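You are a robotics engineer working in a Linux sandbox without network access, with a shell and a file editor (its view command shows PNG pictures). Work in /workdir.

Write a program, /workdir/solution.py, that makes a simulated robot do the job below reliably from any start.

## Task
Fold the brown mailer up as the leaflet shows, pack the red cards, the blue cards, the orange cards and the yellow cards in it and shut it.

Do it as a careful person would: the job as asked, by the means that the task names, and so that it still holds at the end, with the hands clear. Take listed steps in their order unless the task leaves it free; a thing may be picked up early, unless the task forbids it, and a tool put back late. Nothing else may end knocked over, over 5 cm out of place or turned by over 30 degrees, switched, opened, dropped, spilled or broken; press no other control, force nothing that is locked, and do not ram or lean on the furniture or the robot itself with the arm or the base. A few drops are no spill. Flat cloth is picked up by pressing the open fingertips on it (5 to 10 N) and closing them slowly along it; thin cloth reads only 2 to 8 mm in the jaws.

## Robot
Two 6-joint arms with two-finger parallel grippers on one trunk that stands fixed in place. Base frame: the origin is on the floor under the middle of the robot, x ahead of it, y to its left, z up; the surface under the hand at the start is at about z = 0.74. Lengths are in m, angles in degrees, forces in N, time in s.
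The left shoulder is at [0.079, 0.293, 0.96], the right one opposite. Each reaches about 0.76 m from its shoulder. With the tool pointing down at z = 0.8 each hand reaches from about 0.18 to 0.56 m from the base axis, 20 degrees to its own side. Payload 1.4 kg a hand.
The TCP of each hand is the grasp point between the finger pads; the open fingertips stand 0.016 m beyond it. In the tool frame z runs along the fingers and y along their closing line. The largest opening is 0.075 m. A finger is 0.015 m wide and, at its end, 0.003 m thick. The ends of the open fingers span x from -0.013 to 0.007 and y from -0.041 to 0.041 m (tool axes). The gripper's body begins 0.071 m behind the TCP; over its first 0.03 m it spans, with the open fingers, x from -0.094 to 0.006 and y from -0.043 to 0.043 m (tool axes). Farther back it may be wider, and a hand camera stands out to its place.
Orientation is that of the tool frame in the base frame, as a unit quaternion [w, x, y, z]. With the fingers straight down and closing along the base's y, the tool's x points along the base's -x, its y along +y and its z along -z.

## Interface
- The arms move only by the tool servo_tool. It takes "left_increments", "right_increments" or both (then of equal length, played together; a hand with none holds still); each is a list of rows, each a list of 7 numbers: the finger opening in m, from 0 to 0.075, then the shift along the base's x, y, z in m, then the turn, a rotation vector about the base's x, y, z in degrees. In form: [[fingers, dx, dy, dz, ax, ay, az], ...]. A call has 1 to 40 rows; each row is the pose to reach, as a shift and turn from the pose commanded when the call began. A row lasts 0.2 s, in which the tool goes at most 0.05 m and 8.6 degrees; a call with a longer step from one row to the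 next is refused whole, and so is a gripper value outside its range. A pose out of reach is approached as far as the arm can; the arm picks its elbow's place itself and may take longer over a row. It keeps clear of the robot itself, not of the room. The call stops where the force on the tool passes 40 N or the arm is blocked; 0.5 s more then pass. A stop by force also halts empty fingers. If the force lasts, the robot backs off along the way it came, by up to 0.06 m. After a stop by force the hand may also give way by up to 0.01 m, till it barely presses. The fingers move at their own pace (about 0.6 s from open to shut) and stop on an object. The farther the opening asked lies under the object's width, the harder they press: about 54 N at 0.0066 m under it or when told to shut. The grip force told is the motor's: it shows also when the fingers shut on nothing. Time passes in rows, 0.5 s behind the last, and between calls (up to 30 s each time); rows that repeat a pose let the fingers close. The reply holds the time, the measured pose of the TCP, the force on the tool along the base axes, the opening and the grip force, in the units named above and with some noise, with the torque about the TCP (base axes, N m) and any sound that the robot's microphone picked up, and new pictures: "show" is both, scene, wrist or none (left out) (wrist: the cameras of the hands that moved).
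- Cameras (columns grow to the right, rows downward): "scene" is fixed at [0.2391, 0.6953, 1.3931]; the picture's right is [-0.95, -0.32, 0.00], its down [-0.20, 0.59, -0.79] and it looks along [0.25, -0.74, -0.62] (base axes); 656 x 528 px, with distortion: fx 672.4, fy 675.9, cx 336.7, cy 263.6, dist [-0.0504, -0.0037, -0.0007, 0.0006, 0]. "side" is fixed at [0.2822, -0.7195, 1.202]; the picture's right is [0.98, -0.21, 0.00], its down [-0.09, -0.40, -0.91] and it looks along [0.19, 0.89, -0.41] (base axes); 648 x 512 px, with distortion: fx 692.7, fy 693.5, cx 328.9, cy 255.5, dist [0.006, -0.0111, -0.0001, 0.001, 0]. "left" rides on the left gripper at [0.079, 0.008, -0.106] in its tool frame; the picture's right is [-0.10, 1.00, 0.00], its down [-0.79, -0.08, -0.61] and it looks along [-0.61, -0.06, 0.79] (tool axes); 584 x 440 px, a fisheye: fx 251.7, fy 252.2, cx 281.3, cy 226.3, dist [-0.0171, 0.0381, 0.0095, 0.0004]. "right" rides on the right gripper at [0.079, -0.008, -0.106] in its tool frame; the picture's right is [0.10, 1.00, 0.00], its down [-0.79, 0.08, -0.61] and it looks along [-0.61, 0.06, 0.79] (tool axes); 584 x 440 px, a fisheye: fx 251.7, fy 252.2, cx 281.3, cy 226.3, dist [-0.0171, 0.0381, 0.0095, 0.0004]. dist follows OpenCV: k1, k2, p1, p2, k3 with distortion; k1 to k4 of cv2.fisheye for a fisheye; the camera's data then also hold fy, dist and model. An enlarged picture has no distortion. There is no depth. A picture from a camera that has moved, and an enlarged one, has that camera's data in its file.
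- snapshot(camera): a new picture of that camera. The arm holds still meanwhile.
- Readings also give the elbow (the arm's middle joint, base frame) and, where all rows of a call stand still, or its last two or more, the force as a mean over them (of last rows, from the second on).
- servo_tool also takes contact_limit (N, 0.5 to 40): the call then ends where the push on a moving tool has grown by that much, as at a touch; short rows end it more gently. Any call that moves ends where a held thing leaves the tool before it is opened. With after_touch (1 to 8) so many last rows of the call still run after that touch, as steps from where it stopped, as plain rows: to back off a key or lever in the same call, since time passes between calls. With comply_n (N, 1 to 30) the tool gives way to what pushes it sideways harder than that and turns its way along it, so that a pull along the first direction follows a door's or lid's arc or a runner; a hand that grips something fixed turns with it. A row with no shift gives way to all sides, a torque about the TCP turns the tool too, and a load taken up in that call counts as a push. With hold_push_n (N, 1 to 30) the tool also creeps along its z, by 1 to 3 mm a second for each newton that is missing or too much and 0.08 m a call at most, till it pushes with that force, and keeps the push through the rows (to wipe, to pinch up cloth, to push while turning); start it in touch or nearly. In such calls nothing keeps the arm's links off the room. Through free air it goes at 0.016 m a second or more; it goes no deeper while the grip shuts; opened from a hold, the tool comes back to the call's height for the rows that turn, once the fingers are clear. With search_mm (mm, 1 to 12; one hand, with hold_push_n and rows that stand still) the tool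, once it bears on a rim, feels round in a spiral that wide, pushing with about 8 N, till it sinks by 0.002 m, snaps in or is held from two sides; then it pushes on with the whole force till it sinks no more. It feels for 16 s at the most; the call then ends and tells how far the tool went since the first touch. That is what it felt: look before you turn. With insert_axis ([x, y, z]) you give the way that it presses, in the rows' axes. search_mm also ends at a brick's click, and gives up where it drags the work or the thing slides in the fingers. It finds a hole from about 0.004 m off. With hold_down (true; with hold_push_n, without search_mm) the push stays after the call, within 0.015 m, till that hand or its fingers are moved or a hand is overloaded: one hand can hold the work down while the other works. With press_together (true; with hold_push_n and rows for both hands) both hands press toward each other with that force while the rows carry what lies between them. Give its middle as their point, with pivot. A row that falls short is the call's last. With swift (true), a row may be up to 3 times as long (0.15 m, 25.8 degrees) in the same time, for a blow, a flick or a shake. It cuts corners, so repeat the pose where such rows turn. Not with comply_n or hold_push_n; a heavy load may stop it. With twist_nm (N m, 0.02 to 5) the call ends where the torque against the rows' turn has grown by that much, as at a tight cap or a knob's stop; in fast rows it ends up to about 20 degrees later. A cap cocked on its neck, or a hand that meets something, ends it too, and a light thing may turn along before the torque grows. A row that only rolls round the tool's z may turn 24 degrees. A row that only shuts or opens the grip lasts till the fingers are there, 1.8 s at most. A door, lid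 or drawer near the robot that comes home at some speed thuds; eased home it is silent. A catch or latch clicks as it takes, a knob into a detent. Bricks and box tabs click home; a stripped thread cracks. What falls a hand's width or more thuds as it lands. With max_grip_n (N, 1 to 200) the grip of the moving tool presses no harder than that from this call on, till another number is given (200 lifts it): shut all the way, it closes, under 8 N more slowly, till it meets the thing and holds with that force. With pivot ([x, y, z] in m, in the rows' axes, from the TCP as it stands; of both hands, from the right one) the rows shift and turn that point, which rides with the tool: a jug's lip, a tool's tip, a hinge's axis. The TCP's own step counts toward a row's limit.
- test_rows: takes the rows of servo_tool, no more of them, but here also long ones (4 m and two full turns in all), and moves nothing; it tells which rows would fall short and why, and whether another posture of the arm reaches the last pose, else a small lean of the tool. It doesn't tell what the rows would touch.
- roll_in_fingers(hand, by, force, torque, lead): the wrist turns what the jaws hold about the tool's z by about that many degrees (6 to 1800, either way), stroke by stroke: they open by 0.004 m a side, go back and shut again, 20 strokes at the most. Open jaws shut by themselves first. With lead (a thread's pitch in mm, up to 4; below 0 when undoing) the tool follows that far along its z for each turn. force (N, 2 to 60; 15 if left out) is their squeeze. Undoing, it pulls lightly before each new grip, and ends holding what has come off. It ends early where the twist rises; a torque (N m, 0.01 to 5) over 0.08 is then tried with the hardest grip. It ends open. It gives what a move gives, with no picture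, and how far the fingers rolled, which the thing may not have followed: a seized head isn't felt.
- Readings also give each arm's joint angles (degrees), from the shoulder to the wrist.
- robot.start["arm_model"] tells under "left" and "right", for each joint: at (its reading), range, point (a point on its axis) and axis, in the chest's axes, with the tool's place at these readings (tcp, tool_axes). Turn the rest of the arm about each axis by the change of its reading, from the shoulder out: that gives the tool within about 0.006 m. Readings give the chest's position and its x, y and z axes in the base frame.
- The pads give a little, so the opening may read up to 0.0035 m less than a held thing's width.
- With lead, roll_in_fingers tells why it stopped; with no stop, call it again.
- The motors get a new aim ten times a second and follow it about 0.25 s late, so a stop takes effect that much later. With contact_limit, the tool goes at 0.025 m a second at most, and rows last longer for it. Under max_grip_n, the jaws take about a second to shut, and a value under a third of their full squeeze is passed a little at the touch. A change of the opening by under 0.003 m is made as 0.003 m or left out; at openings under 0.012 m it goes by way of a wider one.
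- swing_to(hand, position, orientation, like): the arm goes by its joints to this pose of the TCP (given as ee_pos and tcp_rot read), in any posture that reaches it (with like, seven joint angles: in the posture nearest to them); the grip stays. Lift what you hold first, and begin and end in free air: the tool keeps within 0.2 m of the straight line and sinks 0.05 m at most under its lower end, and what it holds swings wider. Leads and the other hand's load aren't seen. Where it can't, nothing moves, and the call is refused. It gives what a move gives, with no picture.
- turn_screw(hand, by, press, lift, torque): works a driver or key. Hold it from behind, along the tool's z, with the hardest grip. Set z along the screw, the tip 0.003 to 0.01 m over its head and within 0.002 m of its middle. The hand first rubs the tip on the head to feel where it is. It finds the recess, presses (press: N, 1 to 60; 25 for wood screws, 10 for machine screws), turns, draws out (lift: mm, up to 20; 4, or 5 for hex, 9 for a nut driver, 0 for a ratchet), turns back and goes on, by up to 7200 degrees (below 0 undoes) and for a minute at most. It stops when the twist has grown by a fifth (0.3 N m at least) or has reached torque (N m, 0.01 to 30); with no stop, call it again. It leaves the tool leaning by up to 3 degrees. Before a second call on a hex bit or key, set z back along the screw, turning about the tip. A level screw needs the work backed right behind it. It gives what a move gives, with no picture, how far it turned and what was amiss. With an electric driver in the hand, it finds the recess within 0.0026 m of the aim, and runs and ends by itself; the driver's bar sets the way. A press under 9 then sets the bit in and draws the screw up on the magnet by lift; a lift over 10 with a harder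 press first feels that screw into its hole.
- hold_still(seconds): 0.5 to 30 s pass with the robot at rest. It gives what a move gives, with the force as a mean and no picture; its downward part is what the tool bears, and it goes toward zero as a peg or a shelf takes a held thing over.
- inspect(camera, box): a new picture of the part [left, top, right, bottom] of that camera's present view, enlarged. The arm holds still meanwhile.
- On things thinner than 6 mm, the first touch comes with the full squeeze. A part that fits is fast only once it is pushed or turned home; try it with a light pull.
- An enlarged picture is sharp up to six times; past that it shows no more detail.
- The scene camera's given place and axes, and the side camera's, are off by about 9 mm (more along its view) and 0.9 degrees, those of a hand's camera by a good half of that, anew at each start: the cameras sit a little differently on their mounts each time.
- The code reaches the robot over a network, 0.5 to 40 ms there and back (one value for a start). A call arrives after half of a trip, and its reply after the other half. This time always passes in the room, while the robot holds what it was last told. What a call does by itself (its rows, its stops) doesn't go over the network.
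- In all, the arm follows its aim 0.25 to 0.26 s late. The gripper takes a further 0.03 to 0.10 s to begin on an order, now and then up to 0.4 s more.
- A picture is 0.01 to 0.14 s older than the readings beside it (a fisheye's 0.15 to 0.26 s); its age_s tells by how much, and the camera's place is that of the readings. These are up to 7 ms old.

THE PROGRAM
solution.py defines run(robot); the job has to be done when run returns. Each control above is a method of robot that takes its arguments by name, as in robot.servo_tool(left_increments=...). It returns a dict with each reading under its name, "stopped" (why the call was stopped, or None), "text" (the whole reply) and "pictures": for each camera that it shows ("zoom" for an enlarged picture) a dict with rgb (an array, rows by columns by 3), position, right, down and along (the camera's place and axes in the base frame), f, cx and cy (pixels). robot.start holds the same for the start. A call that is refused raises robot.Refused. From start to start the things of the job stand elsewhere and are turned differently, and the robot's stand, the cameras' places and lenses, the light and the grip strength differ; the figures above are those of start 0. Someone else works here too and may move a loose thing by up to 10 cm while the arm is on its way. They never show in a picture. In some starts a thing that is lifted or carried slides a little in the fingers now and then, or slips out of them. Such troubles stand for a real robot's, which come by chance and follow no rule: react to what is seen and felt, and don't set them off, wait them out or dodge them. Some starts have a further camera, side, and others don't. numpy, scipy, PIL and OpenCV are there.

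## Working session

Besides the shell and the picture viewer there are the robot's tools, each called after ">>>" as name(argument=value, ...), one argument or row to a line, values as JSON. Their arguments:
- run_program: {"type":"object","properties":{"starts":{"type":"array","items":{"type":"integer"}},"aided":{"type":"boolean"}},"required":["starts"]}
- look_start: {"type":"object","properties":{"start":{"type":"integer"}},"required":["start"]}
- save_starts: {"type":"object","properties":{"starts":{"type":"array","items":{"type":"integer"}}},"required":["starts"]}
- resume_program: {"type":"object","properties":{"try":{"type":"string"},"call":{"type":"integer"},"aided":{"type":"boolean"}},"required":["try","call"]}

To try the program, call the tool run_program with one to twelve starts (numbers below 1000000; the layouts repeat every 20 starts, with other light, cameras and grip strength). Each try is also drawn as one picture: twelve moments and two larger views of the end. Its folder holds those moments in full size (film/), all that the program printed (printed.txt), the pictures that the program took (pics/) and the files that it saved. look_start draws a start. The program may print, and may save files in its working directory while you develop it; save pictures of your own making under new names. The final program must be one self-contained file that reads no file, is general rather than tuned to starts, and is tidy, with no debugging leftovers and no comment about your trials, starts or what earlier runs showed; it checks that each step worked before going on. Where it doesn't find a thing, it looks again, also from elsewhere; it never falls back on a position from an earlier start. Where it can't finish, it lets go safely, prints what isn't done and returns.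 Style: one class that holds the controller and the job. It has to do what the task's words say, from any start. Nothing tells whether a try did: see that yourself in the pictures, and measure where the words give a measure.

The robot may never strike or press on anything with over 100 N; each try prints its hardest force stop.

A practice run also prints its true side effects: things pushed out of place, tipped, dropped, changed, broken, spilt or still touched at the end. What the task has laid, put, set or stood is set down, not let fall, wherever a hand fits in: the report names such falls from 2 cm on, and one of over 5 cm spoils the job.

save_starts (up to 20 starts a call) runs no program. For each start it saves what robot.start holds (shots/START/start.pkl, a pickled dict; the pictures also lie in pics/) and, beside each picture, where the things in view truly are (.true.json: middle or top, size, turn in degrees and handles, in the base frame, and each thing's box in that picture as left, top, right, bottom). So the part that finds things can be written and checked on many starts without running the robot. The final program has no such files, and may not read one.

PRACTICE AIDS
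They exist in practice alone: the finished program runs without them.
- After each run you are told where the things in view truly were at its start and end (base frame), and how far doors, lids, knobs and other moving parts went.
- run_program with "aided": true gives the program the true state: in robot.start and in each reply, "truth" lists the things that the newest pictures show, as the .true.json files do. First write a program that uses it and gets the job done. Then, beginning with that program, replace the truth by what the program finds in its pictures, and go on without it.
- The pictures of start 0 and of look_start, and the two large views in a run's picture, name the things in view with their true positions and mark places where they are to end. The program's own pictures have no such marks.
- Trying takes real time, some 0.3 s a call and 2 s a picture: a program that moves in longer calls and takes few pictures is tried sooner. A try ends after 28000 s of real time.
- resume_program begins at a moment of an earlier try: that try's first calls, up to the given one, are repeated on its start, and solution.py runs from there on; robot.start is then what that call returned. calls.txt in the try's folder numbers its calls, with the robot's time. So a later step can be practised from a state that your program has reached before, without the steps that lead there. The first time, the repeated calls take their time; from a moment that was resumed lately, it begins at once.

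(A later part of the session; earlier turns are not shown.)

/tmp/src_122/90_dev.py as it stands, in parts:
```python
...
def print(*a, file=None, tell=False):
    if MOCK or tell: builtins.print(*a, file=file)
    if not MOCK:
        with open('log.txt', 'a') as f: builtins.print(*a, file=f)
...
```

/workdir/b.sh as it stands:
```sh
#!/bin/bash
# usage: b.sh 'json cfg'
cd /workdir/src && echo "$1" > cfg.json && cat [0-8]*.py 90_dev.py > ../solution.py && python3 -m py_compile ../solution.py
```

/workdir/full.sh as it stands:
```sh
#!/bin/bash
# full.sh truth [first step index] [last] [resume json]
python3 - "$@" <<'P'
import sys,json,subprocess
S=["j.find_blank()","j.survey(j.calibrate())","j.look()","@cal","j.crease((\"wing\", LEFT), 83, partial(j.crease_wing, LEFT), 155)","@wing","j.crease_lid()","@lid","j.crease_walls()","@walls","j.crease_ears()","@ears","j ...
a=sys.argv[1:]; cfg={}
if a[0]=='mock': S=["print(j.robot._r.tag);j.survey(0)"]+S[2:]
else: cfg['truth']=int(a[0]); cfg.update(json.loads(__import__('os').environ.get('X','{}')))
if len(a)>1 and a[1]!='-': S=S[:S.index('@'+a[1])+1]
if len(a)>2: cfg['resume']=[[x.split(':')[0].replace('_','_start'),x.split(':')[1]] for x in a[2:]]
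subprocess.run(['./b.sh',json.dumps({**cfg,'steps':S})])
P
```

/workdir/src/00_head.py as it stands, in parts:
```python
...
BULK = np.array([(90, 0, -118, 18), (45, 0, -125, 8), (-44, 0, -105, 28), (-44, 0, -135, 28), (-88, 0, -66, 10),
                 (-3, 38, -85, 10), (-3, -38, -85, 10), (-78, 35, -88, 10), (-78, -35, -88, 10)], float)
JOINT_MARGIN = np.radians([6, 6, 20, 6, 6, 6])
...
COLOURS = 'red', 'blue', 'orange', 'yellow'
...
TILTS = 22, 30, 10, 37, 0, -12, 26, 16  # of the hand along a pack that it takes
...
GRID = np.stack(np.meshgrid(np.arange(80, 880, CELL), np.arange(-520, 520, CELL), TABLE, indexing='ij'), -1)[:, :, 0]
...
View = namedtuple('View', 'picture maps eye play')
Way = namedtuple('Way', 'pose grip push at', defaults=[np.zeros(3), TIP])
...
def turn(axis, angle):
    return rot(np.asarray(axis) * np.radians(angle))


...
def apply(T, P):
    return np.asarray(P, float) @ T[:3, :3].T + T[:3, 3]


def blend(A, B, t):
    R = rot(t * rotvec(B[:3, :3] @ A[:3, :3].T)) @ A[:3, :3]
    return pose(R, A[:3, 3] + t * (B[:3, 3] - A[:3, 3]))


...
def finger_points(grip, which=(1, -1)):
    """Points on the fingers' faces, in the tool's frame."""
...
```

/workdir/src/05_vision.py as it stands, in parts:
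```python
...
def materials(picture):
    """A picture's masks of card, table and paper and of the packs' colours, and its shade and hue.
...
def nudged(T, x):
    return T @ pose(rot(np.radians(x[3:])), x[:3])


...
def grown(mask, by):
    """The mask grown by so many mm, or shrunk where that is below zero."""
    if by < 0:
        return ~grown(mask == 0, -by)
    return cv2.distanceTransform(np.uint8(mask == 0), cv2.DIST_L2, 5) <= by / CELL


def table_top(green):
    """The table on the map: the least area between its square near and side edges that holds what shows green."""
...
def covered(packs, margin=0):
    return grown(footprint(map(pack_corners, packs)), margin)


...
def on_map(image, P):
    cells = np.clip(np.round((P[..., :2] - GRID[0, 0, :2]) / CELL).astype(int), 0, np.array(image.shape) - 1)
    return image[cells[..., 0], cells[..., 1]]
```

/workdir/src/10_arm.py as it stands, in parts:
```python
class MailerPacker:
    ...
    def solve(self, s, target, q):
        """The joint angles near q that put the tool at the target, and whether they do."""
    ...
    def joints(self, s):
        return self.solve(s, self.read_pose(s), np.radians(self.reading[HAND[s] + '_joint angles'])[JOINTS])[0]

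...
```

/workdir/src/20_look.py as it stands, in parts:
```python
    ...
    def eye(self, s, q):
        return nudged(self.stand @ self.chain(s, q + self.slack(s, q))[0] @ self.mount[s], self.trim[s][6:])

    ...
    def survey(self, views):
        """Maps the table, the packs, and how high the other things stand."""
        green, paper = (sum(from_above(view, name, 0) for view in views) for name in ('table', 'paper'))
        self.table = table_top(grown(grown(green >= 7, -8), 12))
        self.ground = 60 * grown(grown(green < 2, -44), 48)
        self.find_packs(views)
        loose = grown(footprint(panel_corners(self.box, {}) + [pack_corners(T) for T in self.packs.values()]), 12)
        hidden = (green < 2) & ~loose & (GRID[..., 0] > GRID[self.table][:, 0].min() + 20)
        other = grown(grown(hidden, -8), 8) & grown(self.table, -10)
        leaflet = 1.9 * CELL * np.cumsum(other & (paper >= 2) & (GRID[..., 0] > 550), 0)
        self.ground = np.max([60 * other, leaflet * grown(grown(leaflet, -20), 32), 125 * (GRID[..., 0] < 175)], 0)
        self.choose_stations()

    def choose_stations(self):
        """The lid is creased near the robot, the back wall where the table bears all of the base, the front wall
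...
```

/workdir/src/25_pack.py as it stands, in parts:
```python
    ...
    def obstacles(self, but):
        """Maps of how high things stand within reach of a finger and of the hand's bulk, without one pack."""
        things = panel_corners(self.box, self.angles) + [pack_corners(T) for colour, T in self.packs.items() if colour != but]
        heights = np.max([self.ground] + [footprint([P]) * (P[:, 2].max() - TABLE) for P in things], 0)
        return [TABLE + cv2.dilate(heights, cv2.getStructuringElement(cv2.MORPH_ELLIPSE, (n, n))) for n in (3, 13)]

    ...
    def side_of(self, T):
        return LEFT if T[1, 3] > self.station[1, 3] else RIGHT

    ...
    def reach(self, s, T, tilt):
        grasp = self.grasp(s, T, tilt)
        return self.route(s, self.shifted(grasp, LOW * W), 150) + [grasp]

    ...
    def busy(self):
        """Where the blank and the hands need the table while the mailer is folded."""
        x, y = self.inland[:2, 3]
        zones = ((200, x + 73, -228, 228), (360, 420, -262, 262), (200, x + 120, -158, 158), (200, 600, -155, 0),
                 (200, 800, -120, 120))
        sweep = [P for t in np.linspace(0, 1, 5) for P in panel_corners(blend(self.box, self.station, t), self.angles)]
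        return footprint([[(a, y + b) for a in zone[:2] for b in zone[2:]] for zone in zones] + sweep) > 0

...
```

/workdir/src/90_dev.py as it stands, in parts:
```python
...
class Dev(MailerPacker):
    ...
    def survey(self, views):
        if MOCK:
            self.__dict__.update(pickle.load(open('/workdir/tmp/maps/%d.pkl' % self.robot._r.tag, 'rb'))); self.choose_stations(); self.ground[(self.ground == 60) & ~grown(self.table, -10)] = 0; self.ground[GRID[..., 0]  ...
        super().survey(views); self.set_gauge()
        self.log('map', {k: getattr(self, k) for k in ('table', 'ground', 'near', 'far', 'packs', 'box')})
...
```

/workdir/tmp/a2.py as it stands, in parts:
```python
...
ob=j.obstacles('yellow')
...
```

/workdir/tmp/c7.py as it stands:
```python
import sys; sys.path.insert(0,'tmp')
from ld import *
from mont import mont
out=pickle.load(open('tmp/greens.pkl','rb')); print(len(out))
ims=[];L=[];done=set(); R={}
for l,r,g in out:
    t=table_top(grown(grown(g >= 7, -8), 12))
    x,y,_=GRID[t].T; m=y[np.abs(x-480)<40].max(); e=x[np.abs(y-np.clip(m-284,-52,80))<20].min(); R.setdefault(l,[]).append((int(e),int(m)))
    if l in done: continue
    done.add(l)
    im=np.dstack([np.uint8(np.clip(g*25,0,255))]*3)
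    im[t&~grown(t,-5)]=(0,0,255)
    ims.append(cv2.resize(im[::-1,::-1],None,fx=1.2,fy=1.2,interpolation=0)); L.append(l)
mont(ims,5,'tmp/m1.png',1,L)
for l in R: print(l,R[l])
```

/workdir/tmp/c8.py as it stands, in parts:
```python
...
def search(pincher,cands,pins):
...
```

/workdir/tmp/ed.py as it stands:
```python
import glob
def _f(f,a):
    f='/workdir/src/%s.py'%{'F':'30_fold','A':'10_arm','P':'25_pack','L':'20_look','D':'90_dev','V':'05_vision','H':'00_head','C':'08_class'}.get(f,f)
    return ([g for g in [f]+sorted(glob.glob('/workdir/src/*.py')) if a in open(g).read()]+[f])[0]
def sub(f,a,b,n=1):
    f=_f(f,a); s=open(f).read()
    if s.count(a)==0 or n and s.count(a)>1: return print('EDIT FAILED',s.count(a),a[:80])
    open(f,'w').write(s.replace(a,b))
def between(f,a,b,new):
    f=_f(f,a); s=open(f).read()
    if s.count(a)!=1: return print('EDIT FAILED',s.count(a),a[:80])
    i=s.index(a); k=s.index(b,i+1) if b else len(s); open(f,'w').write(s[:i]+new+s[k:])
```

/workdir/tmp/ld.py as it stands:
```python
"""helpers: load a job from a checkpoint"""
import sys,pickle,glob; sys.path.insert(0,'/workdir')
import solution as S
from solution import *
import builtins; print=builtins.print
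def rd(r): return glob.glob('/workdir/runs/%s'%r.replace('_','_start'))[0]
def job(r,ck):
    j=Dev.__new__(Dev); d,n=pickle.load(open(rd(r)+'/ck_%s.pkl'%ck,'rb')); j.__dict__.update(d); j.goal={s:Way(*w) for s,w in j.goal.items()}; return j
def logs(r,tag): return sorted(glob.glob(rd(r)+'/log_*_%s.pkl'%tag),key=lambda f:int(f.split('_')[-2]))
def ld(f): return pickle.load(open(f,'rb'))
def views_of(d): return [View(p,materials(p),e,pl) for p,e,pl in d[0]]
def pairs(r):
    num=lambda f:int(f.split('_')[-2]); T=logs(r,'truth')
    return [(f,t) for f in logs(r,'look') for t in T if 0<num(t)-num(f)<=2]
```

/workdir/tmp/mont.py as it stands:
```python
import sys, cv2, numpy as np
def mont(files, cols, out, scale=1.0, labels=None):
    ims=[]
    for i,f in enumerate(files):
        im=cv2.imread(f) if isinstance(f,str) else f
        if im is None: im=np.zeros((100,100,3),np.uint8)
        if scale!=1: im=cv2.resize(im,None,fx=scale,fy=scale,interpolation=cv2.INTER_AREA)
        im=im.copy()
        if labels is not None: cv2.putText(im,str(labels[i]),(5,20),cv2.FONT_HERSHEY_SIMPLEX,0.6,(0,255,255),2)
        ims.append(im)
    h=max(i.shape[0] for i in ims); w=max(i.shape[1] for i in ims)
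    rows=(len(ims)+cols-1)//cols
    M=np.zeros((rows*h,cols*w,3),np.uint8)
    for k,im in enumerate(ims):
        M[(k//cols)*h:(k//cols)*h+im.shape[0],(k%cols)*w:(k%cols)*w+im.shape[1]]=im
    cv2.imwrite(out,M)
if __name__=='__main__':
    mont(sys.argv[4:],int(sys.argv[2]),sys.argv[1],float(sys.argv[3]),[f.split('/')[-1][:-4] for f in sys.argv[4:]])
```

View /workdir/tmp/m1.png

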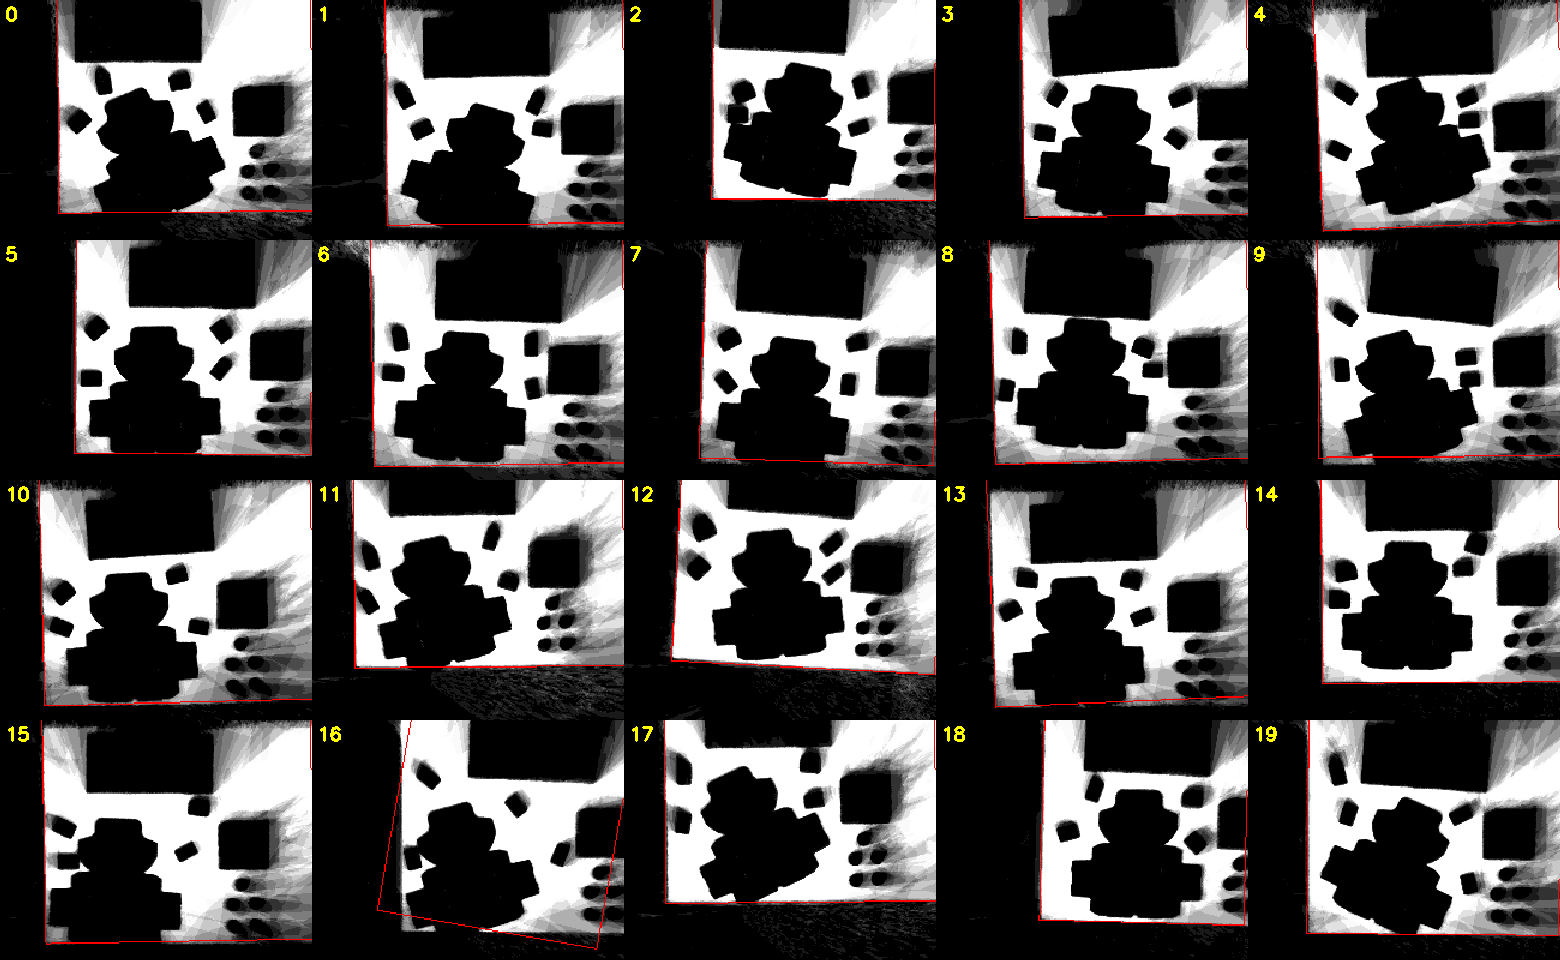

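```bash
cd /workdir && python3 - <<'E'
import sys; sys.path.insert(0,'tmp')
from ed import *
between('V','def table_top','def find_shape','''def table_top(green):
    """The table on the map: the least area within a near and a left edge, square to each other, that holds the green."""
    def within_edges(R):
        cells, seen = GRID @ R, GRID[green & close] @ R
        return (cells[..., 0] >= seen[:, 0].min()) & (cells[..., 1] <= seen[:, 1].max())

    close = GRID[..., 0] < 720
    return min((within_edges(turn(W, a)) for a in np.arange(-10, 10, 0.5)), key=lambda table: table[close].sum())


''')
E
./full.sh 0; export OMP_NUM_THREADS=1; python3 tmp/c7.py | cut -c1-70; cat > tmp/mkmaps.py <<'E'
"""rebuilds tmp/maps from the latest run of each layout"""
import sys; sys.path.insert(0,'tmp')
from ld import *
from mont import mont
import re
last={}
for f in sorted(glob.glob('runs/1[0-9][0-9]_start*/ck_cal.pkl')):
    m=re.search(r'runs/(\d+)_start(\d+)',f); last[int(m[2])%20]=m[1]+'_'+m[2]
ims=[]
for l,r in sorted(last.items()):
    j=job(r,'cal'); t=ld(logs(r,'tour')[-1]); j.packs={}
    MailerPacker.survey(j,[View(p,materials(p),j.eye(s,q),None) for s,q,p in t])
    pickle.dump({k:getattr(j,k) for k in ('table','ground','near','far','packs','box')},open('tmp/maps/%d.pkl'%l,'wb'))
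    im=np.zeros(GRID.shape[:2]+(3,),np.uint8); im[j.table]=(60,110,60); im[j.busy()]+=np.uint8((40,40,90)); im[j.ground>0]=200
    for c,col in zip(COLOURS,((0,0,255),(255,0,0),(0,140,255),(0,255,255))): im[covered([j.packs[c]])]=col
    ims.append(cv2.resize(im[::-1,::-1],None,fx=1.3,fy=1.3,interpolation=0))
mont(ims,5,'tmp/m1.png',1,sorted(last))
E
python3 tmp/mkmaps.py
```

```text
70
0 [(172, 324), (172, 324), (172, 320), (172, 324)]
1 [(132, 272), (128, 272), (132, 276), (132, 284)]
2 [(216, 224), (216, 224)]
3 [(156, 232), (160, 228)]
4 [(124, 304), (120, 292)]
5 [(168, 268), (168, 268)]
6 [(128, 320), (128, 312)]
7 [(140, 260), (140, 260), (132, 260), (144, 260)]
8 [(140, 332)]
9 [(152, 284), (140, 284), (156, 284), (140, 284), (140, 284)]
10 [(132, 380), (136, 380), (132, 380)]
11 [(256, 376), (252, 380), (256, 376)]
12 [(260, 352), (260, 352), (260, 352), (264, 352), (256, 352), (260, 
13 [(132, 340), (132, 332), (132, 336), (136, 344), (132, 332)]
14 [(204, 272), (200, 272), (204, 272), (204, 272)]
15 [(140, 372), (144, 372), (140, 372)]
16 [(172, 224), (168, 224), (176, 224)]
17 [(272, 380), (268, 380), (268, 380), (268, 376), (268, 380), (268, 
18 [(208, 168), (208, 168), (204, 168)]
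19 [(164, 320), (164, 320), (164, 320), (164, 316), (164, 320)]
```

View /workdir/tmp/m1.png

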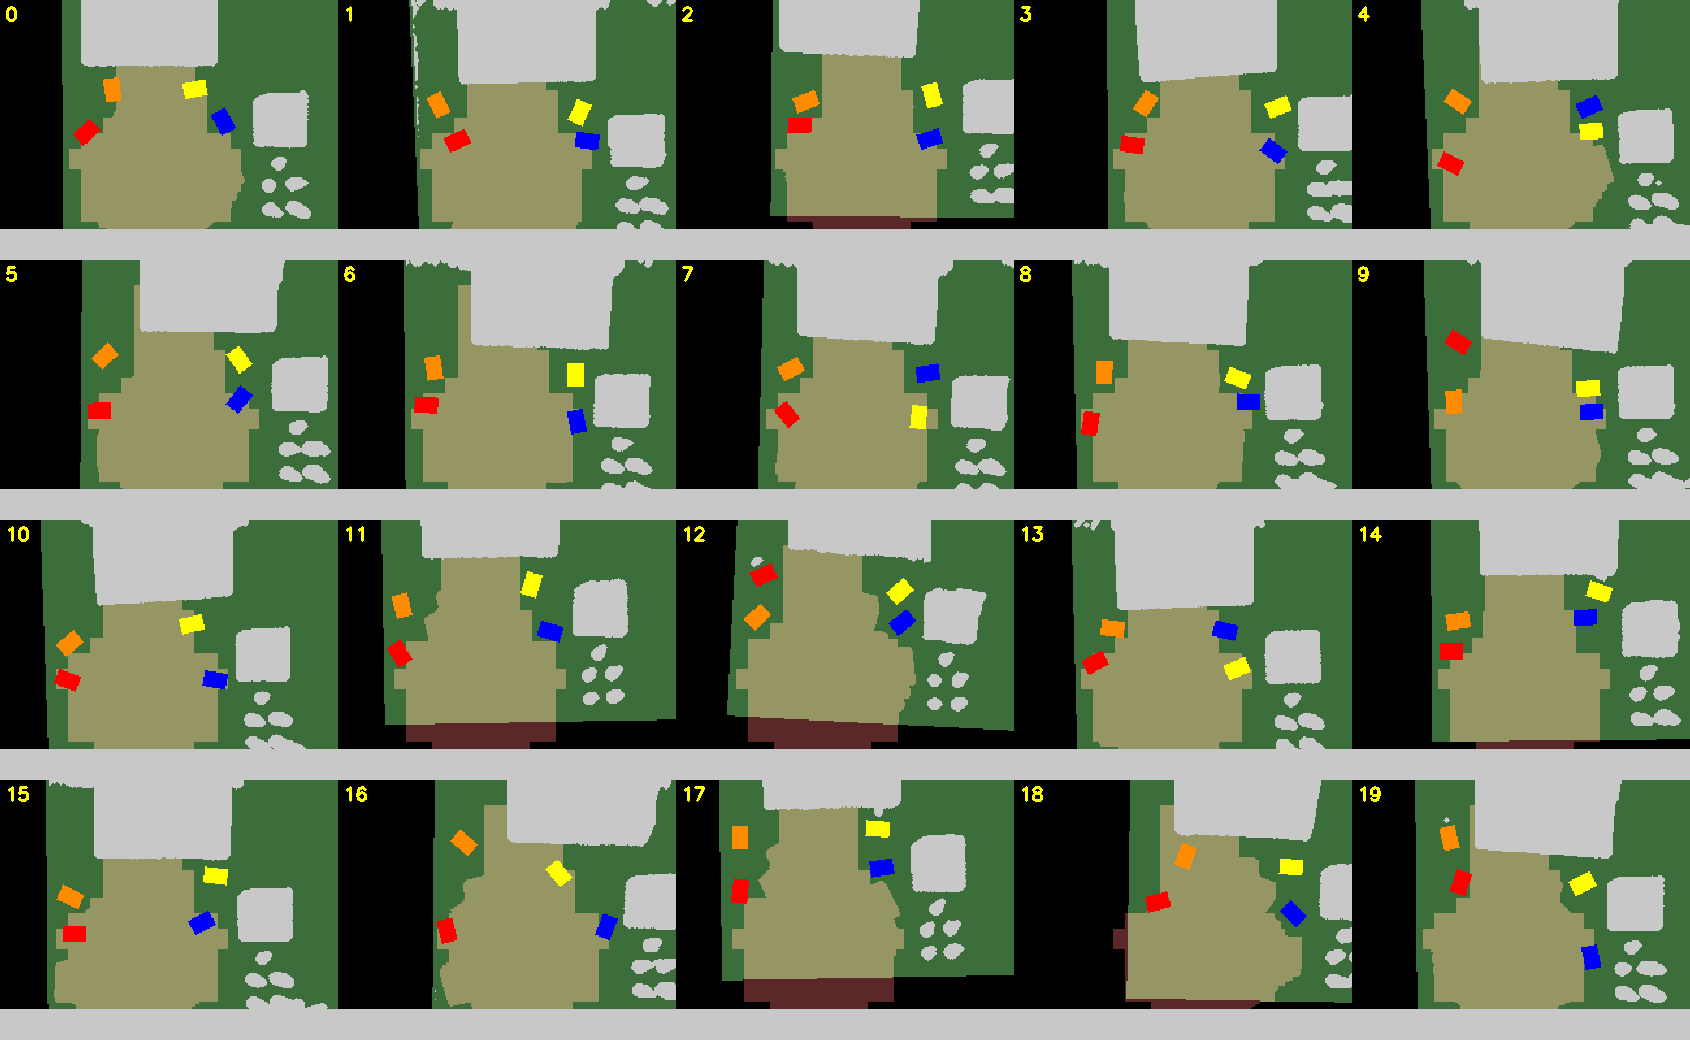

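```bash
cd /workdir && export OMP_NUM_THREADS=1; ./full.sh mock; time python3 tmp/plan.py all
```

```text
0 0 dy so sy sb sr / /
1 0 sr sb / /
2 0 dr sb / /
3 0 sr sb / /
4 0 sy sr / / so
5 0 sb sr / /
6 0 sr sy sy sb / / Hy
7 0 sr sy / /
8 0 sb sr / /
Still running in the background as job /tmp/bash_jobs.1000/978680503389 (pid 16614).solution.py:1128: RuntimeWarning: divide by zero encountered in scalar divide
  self.note('inside', *[(c, T[:2, 3].round().tolist(), round(np.degrees(np.arctan(-T[0, 0] / T[1, 0])))) for c, T in self.packed.items()])
```

```bash
cd /workdir && tail -11 /tmp/bash_jobs.1000/978680503389/stdout; tail -4 /tmp/bash_jobs.1000/978680503389/stderr; export OMP_NUM_THREADS=1; time python3 -m cProfile -o tmp/prof tmp/plan.py 6 -p 2>/dev/null; python3 -c "
import pstats; pstats.Stats('tmp/prof').sort_stats('cumtime').print_stats(22)" | tail -26 | cut -c1-130
```

```text
9 0 sy so sy sy sy sy sy sy sy sy sy sy sy sy sy sy sy sy sy sy / sy sy sy sy sy sy sy sy sy sy / dr so dr
10 0 sy sb sr / /
11 0 sr / / dy
12 0 / / dr sr dy
13 0 sb sr sy / /
14 0 sb sr / / dy
15 0 sb sr / / so dy
16 0 sy sb sr / / do
17 0 sr / / db so dy
18 0 do dr so sr / / so dy
19 0 sr sb / / sb do

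real	15m56.500s
user	15m44.510s
sys	0m1.012s
6 0 sr sy sy sb / / Hy

   ncalls  tottime  percall  cumtime  percall filename:lineno(function)
    519/1    0.007    0.000    7.862    7.862 {built-in method builtins.exec}
        1    0.000    0.000    7.862    7.862 tmp/plan.py:1(<module>)
        1    0.000    0.000    6.957    6.957 solution.py:1966(run)
        6    0.000    0.000    4.588    0.765 solution.py:1711(arrange)
        6    0.000    0.000    4.588    0.765 solution.py:1723(clear)
        2    0.000    0.000    4.588    2.294 solution.py:1107(clear_table)
 1677/410    0.001    0.000    4.352    0.011 {built-in method builtins.any}
       14    0.000    0.000    4.351    0.311 solution.py:1110(<genexpr>)
        8    0.000    0.000    4.317    0.540 solution.py:1100(make_way)
       11    0.000    0.000    4.105    0.373 solution.py:1095(evict)
       17    0.000    0.000    4.080    0.240 solution.py:1098(<genexpr>)
        6    0.013    0.002    4.080    0.680 solution.py:977(shift_pack)
      151    0.018    0.000    2.704    0.018 solution.py:589(move)
     2996    0.157    0.000    2.279    0.001 solution.py:520(solve)
    14/10    0.000    0.000    2.248    0.225 solution.py:1679(insist)
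        1    0.000    0.000    2.247    2.247 solution.py:1761(pack_all)
      909    0.053    0.000    2.229    0.002 solution.py:951(carrying_height)
    34698    0.507    0.000    2.115    0.000 solution.py:86(rotvec)
    22899    0.172    0.000    1.748    0.000 solution.py:109(blend)
     1283    0.028    0.000    1.541    0.001 solution.py:579(command)
    12668    0.461    0.000    1.517    0.000 solution.py:511(chain)
        4    0.000    0.000    1.256    0.314 solution.py:1762(attempt)


real	0m8.112s
user	0m7.716s
sys	0m0.159s
```

View /workdir/tmp/m1.png

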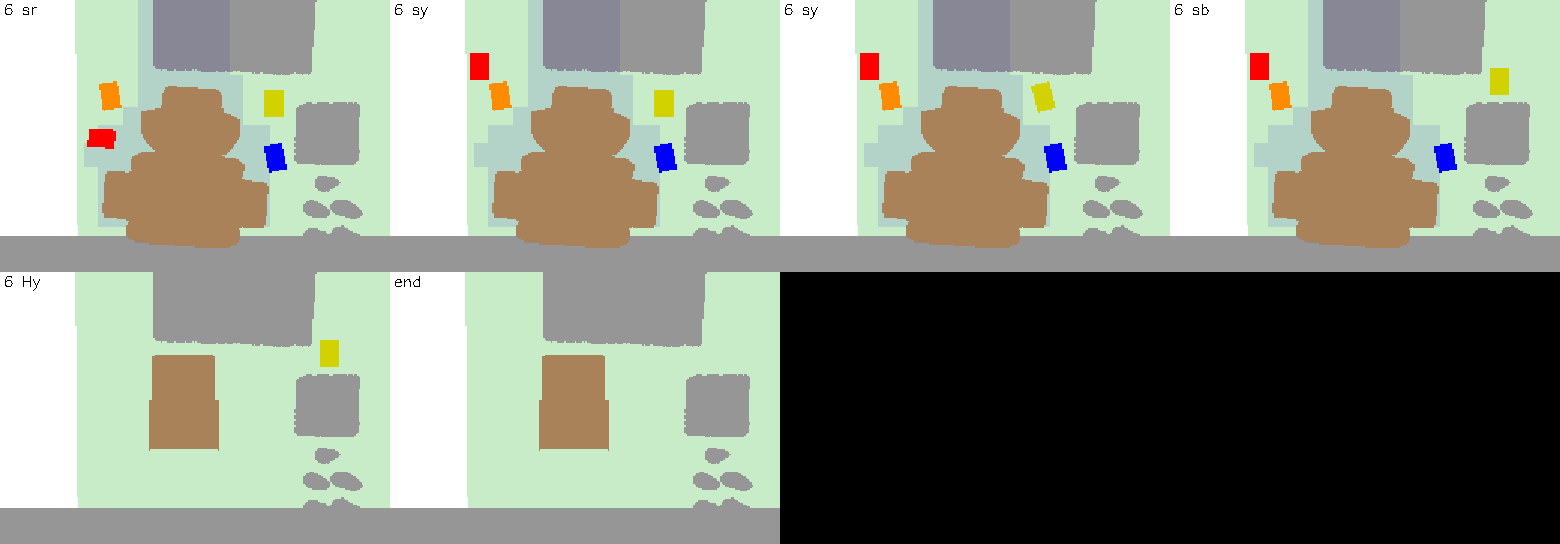

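```bash
cd /workdir && export OMP_NUM_THREADS=1; cat > tmp/why.py <<'E'
"""why.py run colour: why grasps fail"""
import sys; sys.path.insert(0,'tmp')
from ld import *
j=job(sys.argv[1],'cal'); j.goal={s:Way(*w) for s,w in j.goal.items()}
j.__dict__.update(ld('tmp/maps/%d.pkl'%(int(sys.argv[1].split('_')[1])%20))); j.choose_stations()
def why(s,ways,ob):
    poses = [blend(a.pose, b.pose, t) for a, b in zip([j.goal[s]] + ways, ways) for t in (1 / 3, 2 / 3, 1)]
    fingers = finger_points(ways[-1].grip)[::3]
    for T in poses[::-1]:
        F, B = apply(T, fingers), apply(T, BULK[:, :3])
        a=F[:, 2] - on_map(ob[0], F); b=B[:, 2] - BULK[:, 3] - on_map(ob[1], B) - 5
        if a.min()<0: return 'finger',fingers[a.argmin()].round(),F[a.argmin()].round(),a.min().round()
        if b.min()<0: return 'bulk',b.argmin(),B[b.argmin()].round(),b.min().round()
    q, (low, high) = j.joints(s), j.arm[s]['range'].T
    for i,T in enumerate(poses):
        q, reached = j.solve(s, T, q)
        if not reached or (np.minimum(q - low, high - q) < JOINT_MARGIN).any(): return 'joint',i,np.degrees(q).round()
for c in sys.argv[2:]:
  T=j.packs[c]; s=j.side_of(T); ob=j.obstacles(c); print(c,T[:2,3],j.station[:2,3])
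  for held in sorted((T, nudged(T, 180 * np.r_[0, 0, 0, W])), key=lambda T: -T[0, 0] + s * T[1, 0]):
    for tilt in sorted(TILTS): print(held[:2,0].round(2),tilt,why(s,j.reach(s,held,tilt),ob))
E
python3 tmp/why.py 122_246 blue; python3 tmp/why.py 122_249 blue yellow
```

```text
blue [ 382.5 -215.8] [275.  28.]
[1.  0.2] -12 None
[1.  0.2] 0 None
[1.  0.2] 10 ('finger', array([  4., -45., -30.]), array([ 378., -262.,  790.]), np.float64(-10.0))
[1.  0.2] 16 ('finger', array([  4., -45., -30.]), array([ 374., -263.,  789.]), np.float64(-11.0))
[1.  0.2] 22 ('finger', array([ -6., -46., -33.]), array([ 378., -263.,  793.]), np.float64(-7.0))
[1.  0.2] 26 ('finger', array([ -6., -46., -33.]), array([ 375., -264.,  792.]), np.float64(-8.0))
[1.  0.2] 30 ('finger', array([-17., -47., -36.]), array([ 381., -264.,  799.]), np.float64(-1.0))
[1.  0.2] 37 ('finger', array([-17., -47., -36.]), array([ 375., -265.,  797.]), np.float64(-3.0))
[-1.  -0.2] -12 ('finger', array([ -7.,  47., -36.]), array([ 379., -265.,  796.]), np.float64(-4.0))
[-1.  -0.2] 0 ('finger', array([ -7.,  47., -36.]), array([ 388., -263.,  798.]), np.float64(-2.0))
[-1.  -0.2] 10 ('finger', array([-24.,  46., -33.]), array([ 378., -263.,  798.]), np.float64(-2.0))
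[-1.  -0.2] 16 ('finger', array([-24.,  46., -33.]), array([ 383., -263.,  799.]), np.float64(-1.0))
[-1.  -0.2] 22 ('joint', 4, array([  16.,   17.,  102.,   75.,   72., -130.]))
[-1.  -0.2] 26 ('joint', 4, array([  16.,   19.,   99.,   78.,   70., -131.]))
[-1.  -0.2] 30 ('joint', 4, array([  15.,   22.,   96.,   82.,   69., -132.]))
[-1.  -0.2] 37 ('joint', 4, array([  14.,   27.,   91.,   88.,   67., -135.]))
blue [ 412.3 -219.2] [275.   0.]
[-0.  1.] -12 None
[-0.  1.] 0 None
[-0.  1.] 10 None
[-0.  1.] 16 None
[-0.  1.] 22 None
[-0.  1.] 26 None
[-0.  1.] 30 ('bulk', np.int64(0), array([ 417., -364.,  816.]), np.float64(-7.0))
[-0.  1.] 37 ('bulk', np.int64(0), array([ 418., -370.,  798.]), np.float64(-25.0))
[ 0. -1.] -12 ('finger', array([-85.,  30., -48.]), array([ 445., -311.,  792.]), np.float64(-8.0))
[ 0. -1.] 0 None
[ 0. -1.] 10 None
[ 0. -1.] 16 None
[ 0. -1.] 22 None
[ 0. -1.] 26 None
[ 0. -1.] 30 None
[ 0. -1.] 37 ('joint', 5, array([ 24.,  31.,  85.,  80., 124., 117.]))
yellow [ 483.9 -206.6] [275.   0.]
[-0.1  1. ] -12 None
[-0.1  1. ] 0 None
[-0.1  1. ] 10 None
[-0.1  1. ] 16 None
[-0.1  1. ] 22 None
[-0.1  1. ] 26 None
[-0.1  1. ] 30 ('bulk', np.int64(0), array([ 499., -350.,  816.]), np.float64(-7.0))
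[-0.1  1. ] 37 ('bulk', np.int64(0), array([ 499., -357.,  798.]), np.float64(-25.0))
[ 0.1 -1. ] -12 ('finger', array([-85.,  30., -48.]), array([ 523., -296.,  792.]), np.float64(-8.0))
[ 0.1 -1. ] 0 None
[ 0.1 -1. ] 10 None
[ 0.1 -1. ] 16 None
[ 0.1 -1. ] 22 None
[ 0.1 -1. ] 26 None
[ 0.1 -1. ] 30 None
[ 0.1 -1. ] 37 ('joint', 5, array([ 22.,  46.,  60.,  86., 125., 110.]))
```

```bash
cd /workdir && export OMP_NUM_THREADS=1; python3 - <<'E'
import sys; sys.path.insert(0,'tmp')
from ed import *
sub('L',"""        self.ground = np.max([60 * other, leaflet * grown(grown(leaflet, -20), 32), 125 * (GRID[..., 0] < 175)], 0)
""","""        self.ground = np.max([36 * other, 60 * grown(other, -12), leaflet * grown(grown(leaflet, -20), 32),
                              125 * (GRID[..., 0] < 175)], 0)
""")
sub('D',"self.choose_stations(); self.ground[(self.ground == 60) & ~grown(self.table, -10)] = 0; self.ground[GRID[..., 0] < 175] = 125; return","self.choose_stations(); return")
E
./full.sh 0; python3 tmp/mkmaps.py; ./full.sh mock; time timeout 500 python3 tmp/plan.py 6,9 -p 2>/dev/null
```

```text
6 0 sr sy sy sb / / Hy
9 0 sy so sy sy sy sb / / dr so dr Sy
real	1m17.056s
user	1m16.512s
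sys	0m0.096s
```

View /workdir/tmp/m1.png

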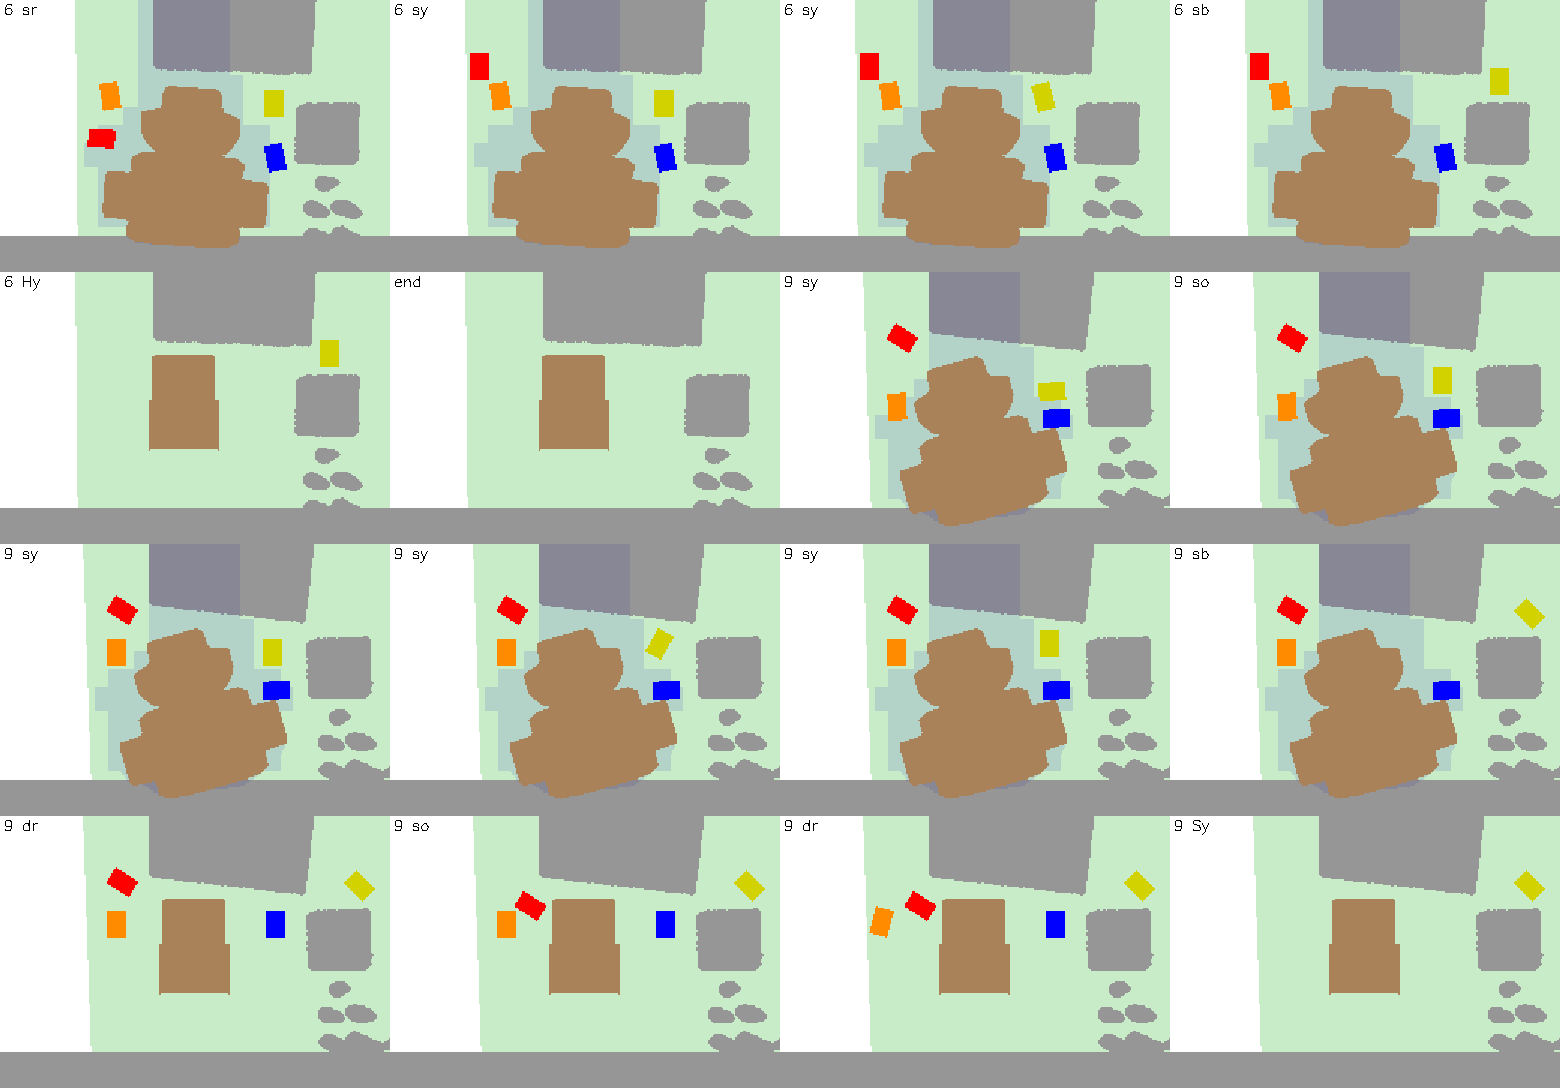

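```bash
cd /workdir && export OMP_NUM_THREADS=1; grep -E "^shift|^plan|crowding|High" runs/122_start249/log.txt runs/122_start229/log.txt | cut -c1-130; cat > tmp/c8.py <<'E'
import sys; sys.path.insert(0,'tmp')
from ld import *
j=job('122_246','cal')
for l in range(20):
    j.__dict__.update(ld('tmp/maps/%d.pkl'%l)); j.choose_stations(); x,y,_=GRID[j.table].T; e=y[np.abs(x-480)<40].max(); out=[]; m0=j.near[1,3]
    for off in (240,255,270,284,300):
        m=np.clip(e-off,-52,80)
        for T in (j.near,j.inland): T[1,3]=m
        j.box=j.near
        free=grown(grown(j.table&(j.ground==0)&~j.busy(),-30),24)&(abs(GRID[...,0]-530)<130)&(abs(GRID[...,1]-m)<320)
        out.append('%3d:%3d/%3d'%(m,(free&(GRID[...,1]>m)).sum()*.16,(free&(GRID[...,1]<m)).sum()*.16))
    print(l,e,m0,' | '.join(out))
E
python3 tmp/c8.py
```

```text
runs/122_start249/log.txt:shift yellow [ 482.8 -207.2] [ 512. -208.] 0.0 26
runs/122_start249/log.txt:shift orange [443.7 206.4] [512. 208.] 0.0 26
runs/122_start249/log.txt:shift blue [ 408.4 -221.3] [ 616. -360.] 0.0 74
runs/122_start249/log.txt:plan red [625.9 192.1] [562.4 143.4] ((0, 38, 20), 3)
runs/122_start249/log.txt:plan red [623.2 193.1] [559.6 144.6] ((0, 38, 20), 3)
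runs/122_start249/log.txt:shift orange [511.1 207.9] [528. 248.] -15.0 26
runs/122_start249/log.txt:plan red [560.7 142.8] [417.8 203. ] ((25, 25, 0), 3)
runs/122_start249/log.txt:plan red [559.4 143.1] [416. 202.] ((25, 25, 0), 3)
runs/122_start249/log.txt:High blue
runs/122_start229/log.txt:shift yellow [ 483.7 -207.8] [ 512. -208.] 0.0 26
runs/122_start229/log.txt:shift orange [442.9 206.1] [512. 208.] 0.0 26
runs/122_start229/log.txt:shift blue [ 410.5 -220.4] [ 600. -360.] 0.0 74
runs/122_start229/log.txt:plan red [626.1 191.6] [556.4 152.3] ((0, 38, 0), 3)
runs/122_start229/log.txt:plan red [628.1 192.2] [556.8 156.1] ((0, 38, 0), 3)
runs/122_start229/log.txt:shift orange [508.6 207.1] [536. 248.] -15.0 26
runs/122_start229/log.txt:plan red [558.1 157.3] [438.2 207.5] ((0, 38, 20), 3)
runs/122_start229/log.txt:plan red [558.6 157.6] [438.7 207.8] ((0, 38, 20), 3)
runs/122_start229/log.txt:High blue
0 324.0 40.0  80:188/351 |  69:210/354 |  54:235/340 |  40:270/310 |  24:319/266
1 284.0 0.0  44:154/278 |  29:184/286 |  14:204/294 |   0:224/270 | -16:253/256
2 224.0 -52.0 -16:180/351 | -31:209/355 | -46:234/347 | -52:249/333 | -52:249/333
3 228.0 -52.0 -12:173/326 | -27:196/334 | -42:216/318 | -52:236/295 | -52:236/295
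4 292.0 8.0  52:180/289 |  37:209/293 |  22:233/293 |   8:265/265 |  -8:314/249
5 268.0 -16.0  28:180/331 |  13:209/335 |  -2:234/322 | -16:269/291 | -32:319/244
6 312.0 28.0  72:180/246 |  57:209/248 |  42:234/224 |  28:269/204 |  12:319/172
7 260.0 -24.0  20:170/276 |   5:196/286 | -10:217/278 | -24:246/262 | -40:293/247
8 332.0 48.0  80:196/280 |  77:202/285 |  62:223/275 |  48:253/253 |  32:296/226
9 284.0 0.0  44:184/239 |  29:214/238 |  14:239/212 |   0:274/193 | -16:320/167
10 380.0 80.0  80:312/237 |  80:312/237 |  80:312/237 |  80:312/237 |  80:312/237
11 376.0 80.0  80:275/265 |  80:275/265 |  80:275/265 |  80:275/265 |  76:284/259
12 352.0 68.0  80:165/319 |  80:165/319 |  80:165/319 |  68:185/302 |  52:258/276
13 332.0 48.0  80:204/267 |  77:209/272 |  62:227/263 |  48:250/245 |  32:290/224
14 272.0 -12.0  32:180/351 |  17:209/355 |   2:234/340 | -12:269/313 | -28:319/269
15 372.0 80.0  80:293/250 |  80:293/250 |  80:293/250 |  80:293/250 |  72:308/228
16 224.0 -52.0 -16:180/351 | -31:209/354 | -46:234/344 | -52:249/330 | -52:249/330
17 380.0 80.0  80:267/259 |  80:267/259 |  80:267/259 |  80:267/259 |  80:267/259
18 168.0 -52.0 -52:123/351 | -52:123/351 | -52:123/351 | -52:123/351 | -52:123/351
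19 320.0 36.0  80:180/308 |  65:209/311 |  50:234/296 |  36:269/264 |  20:319/225
```

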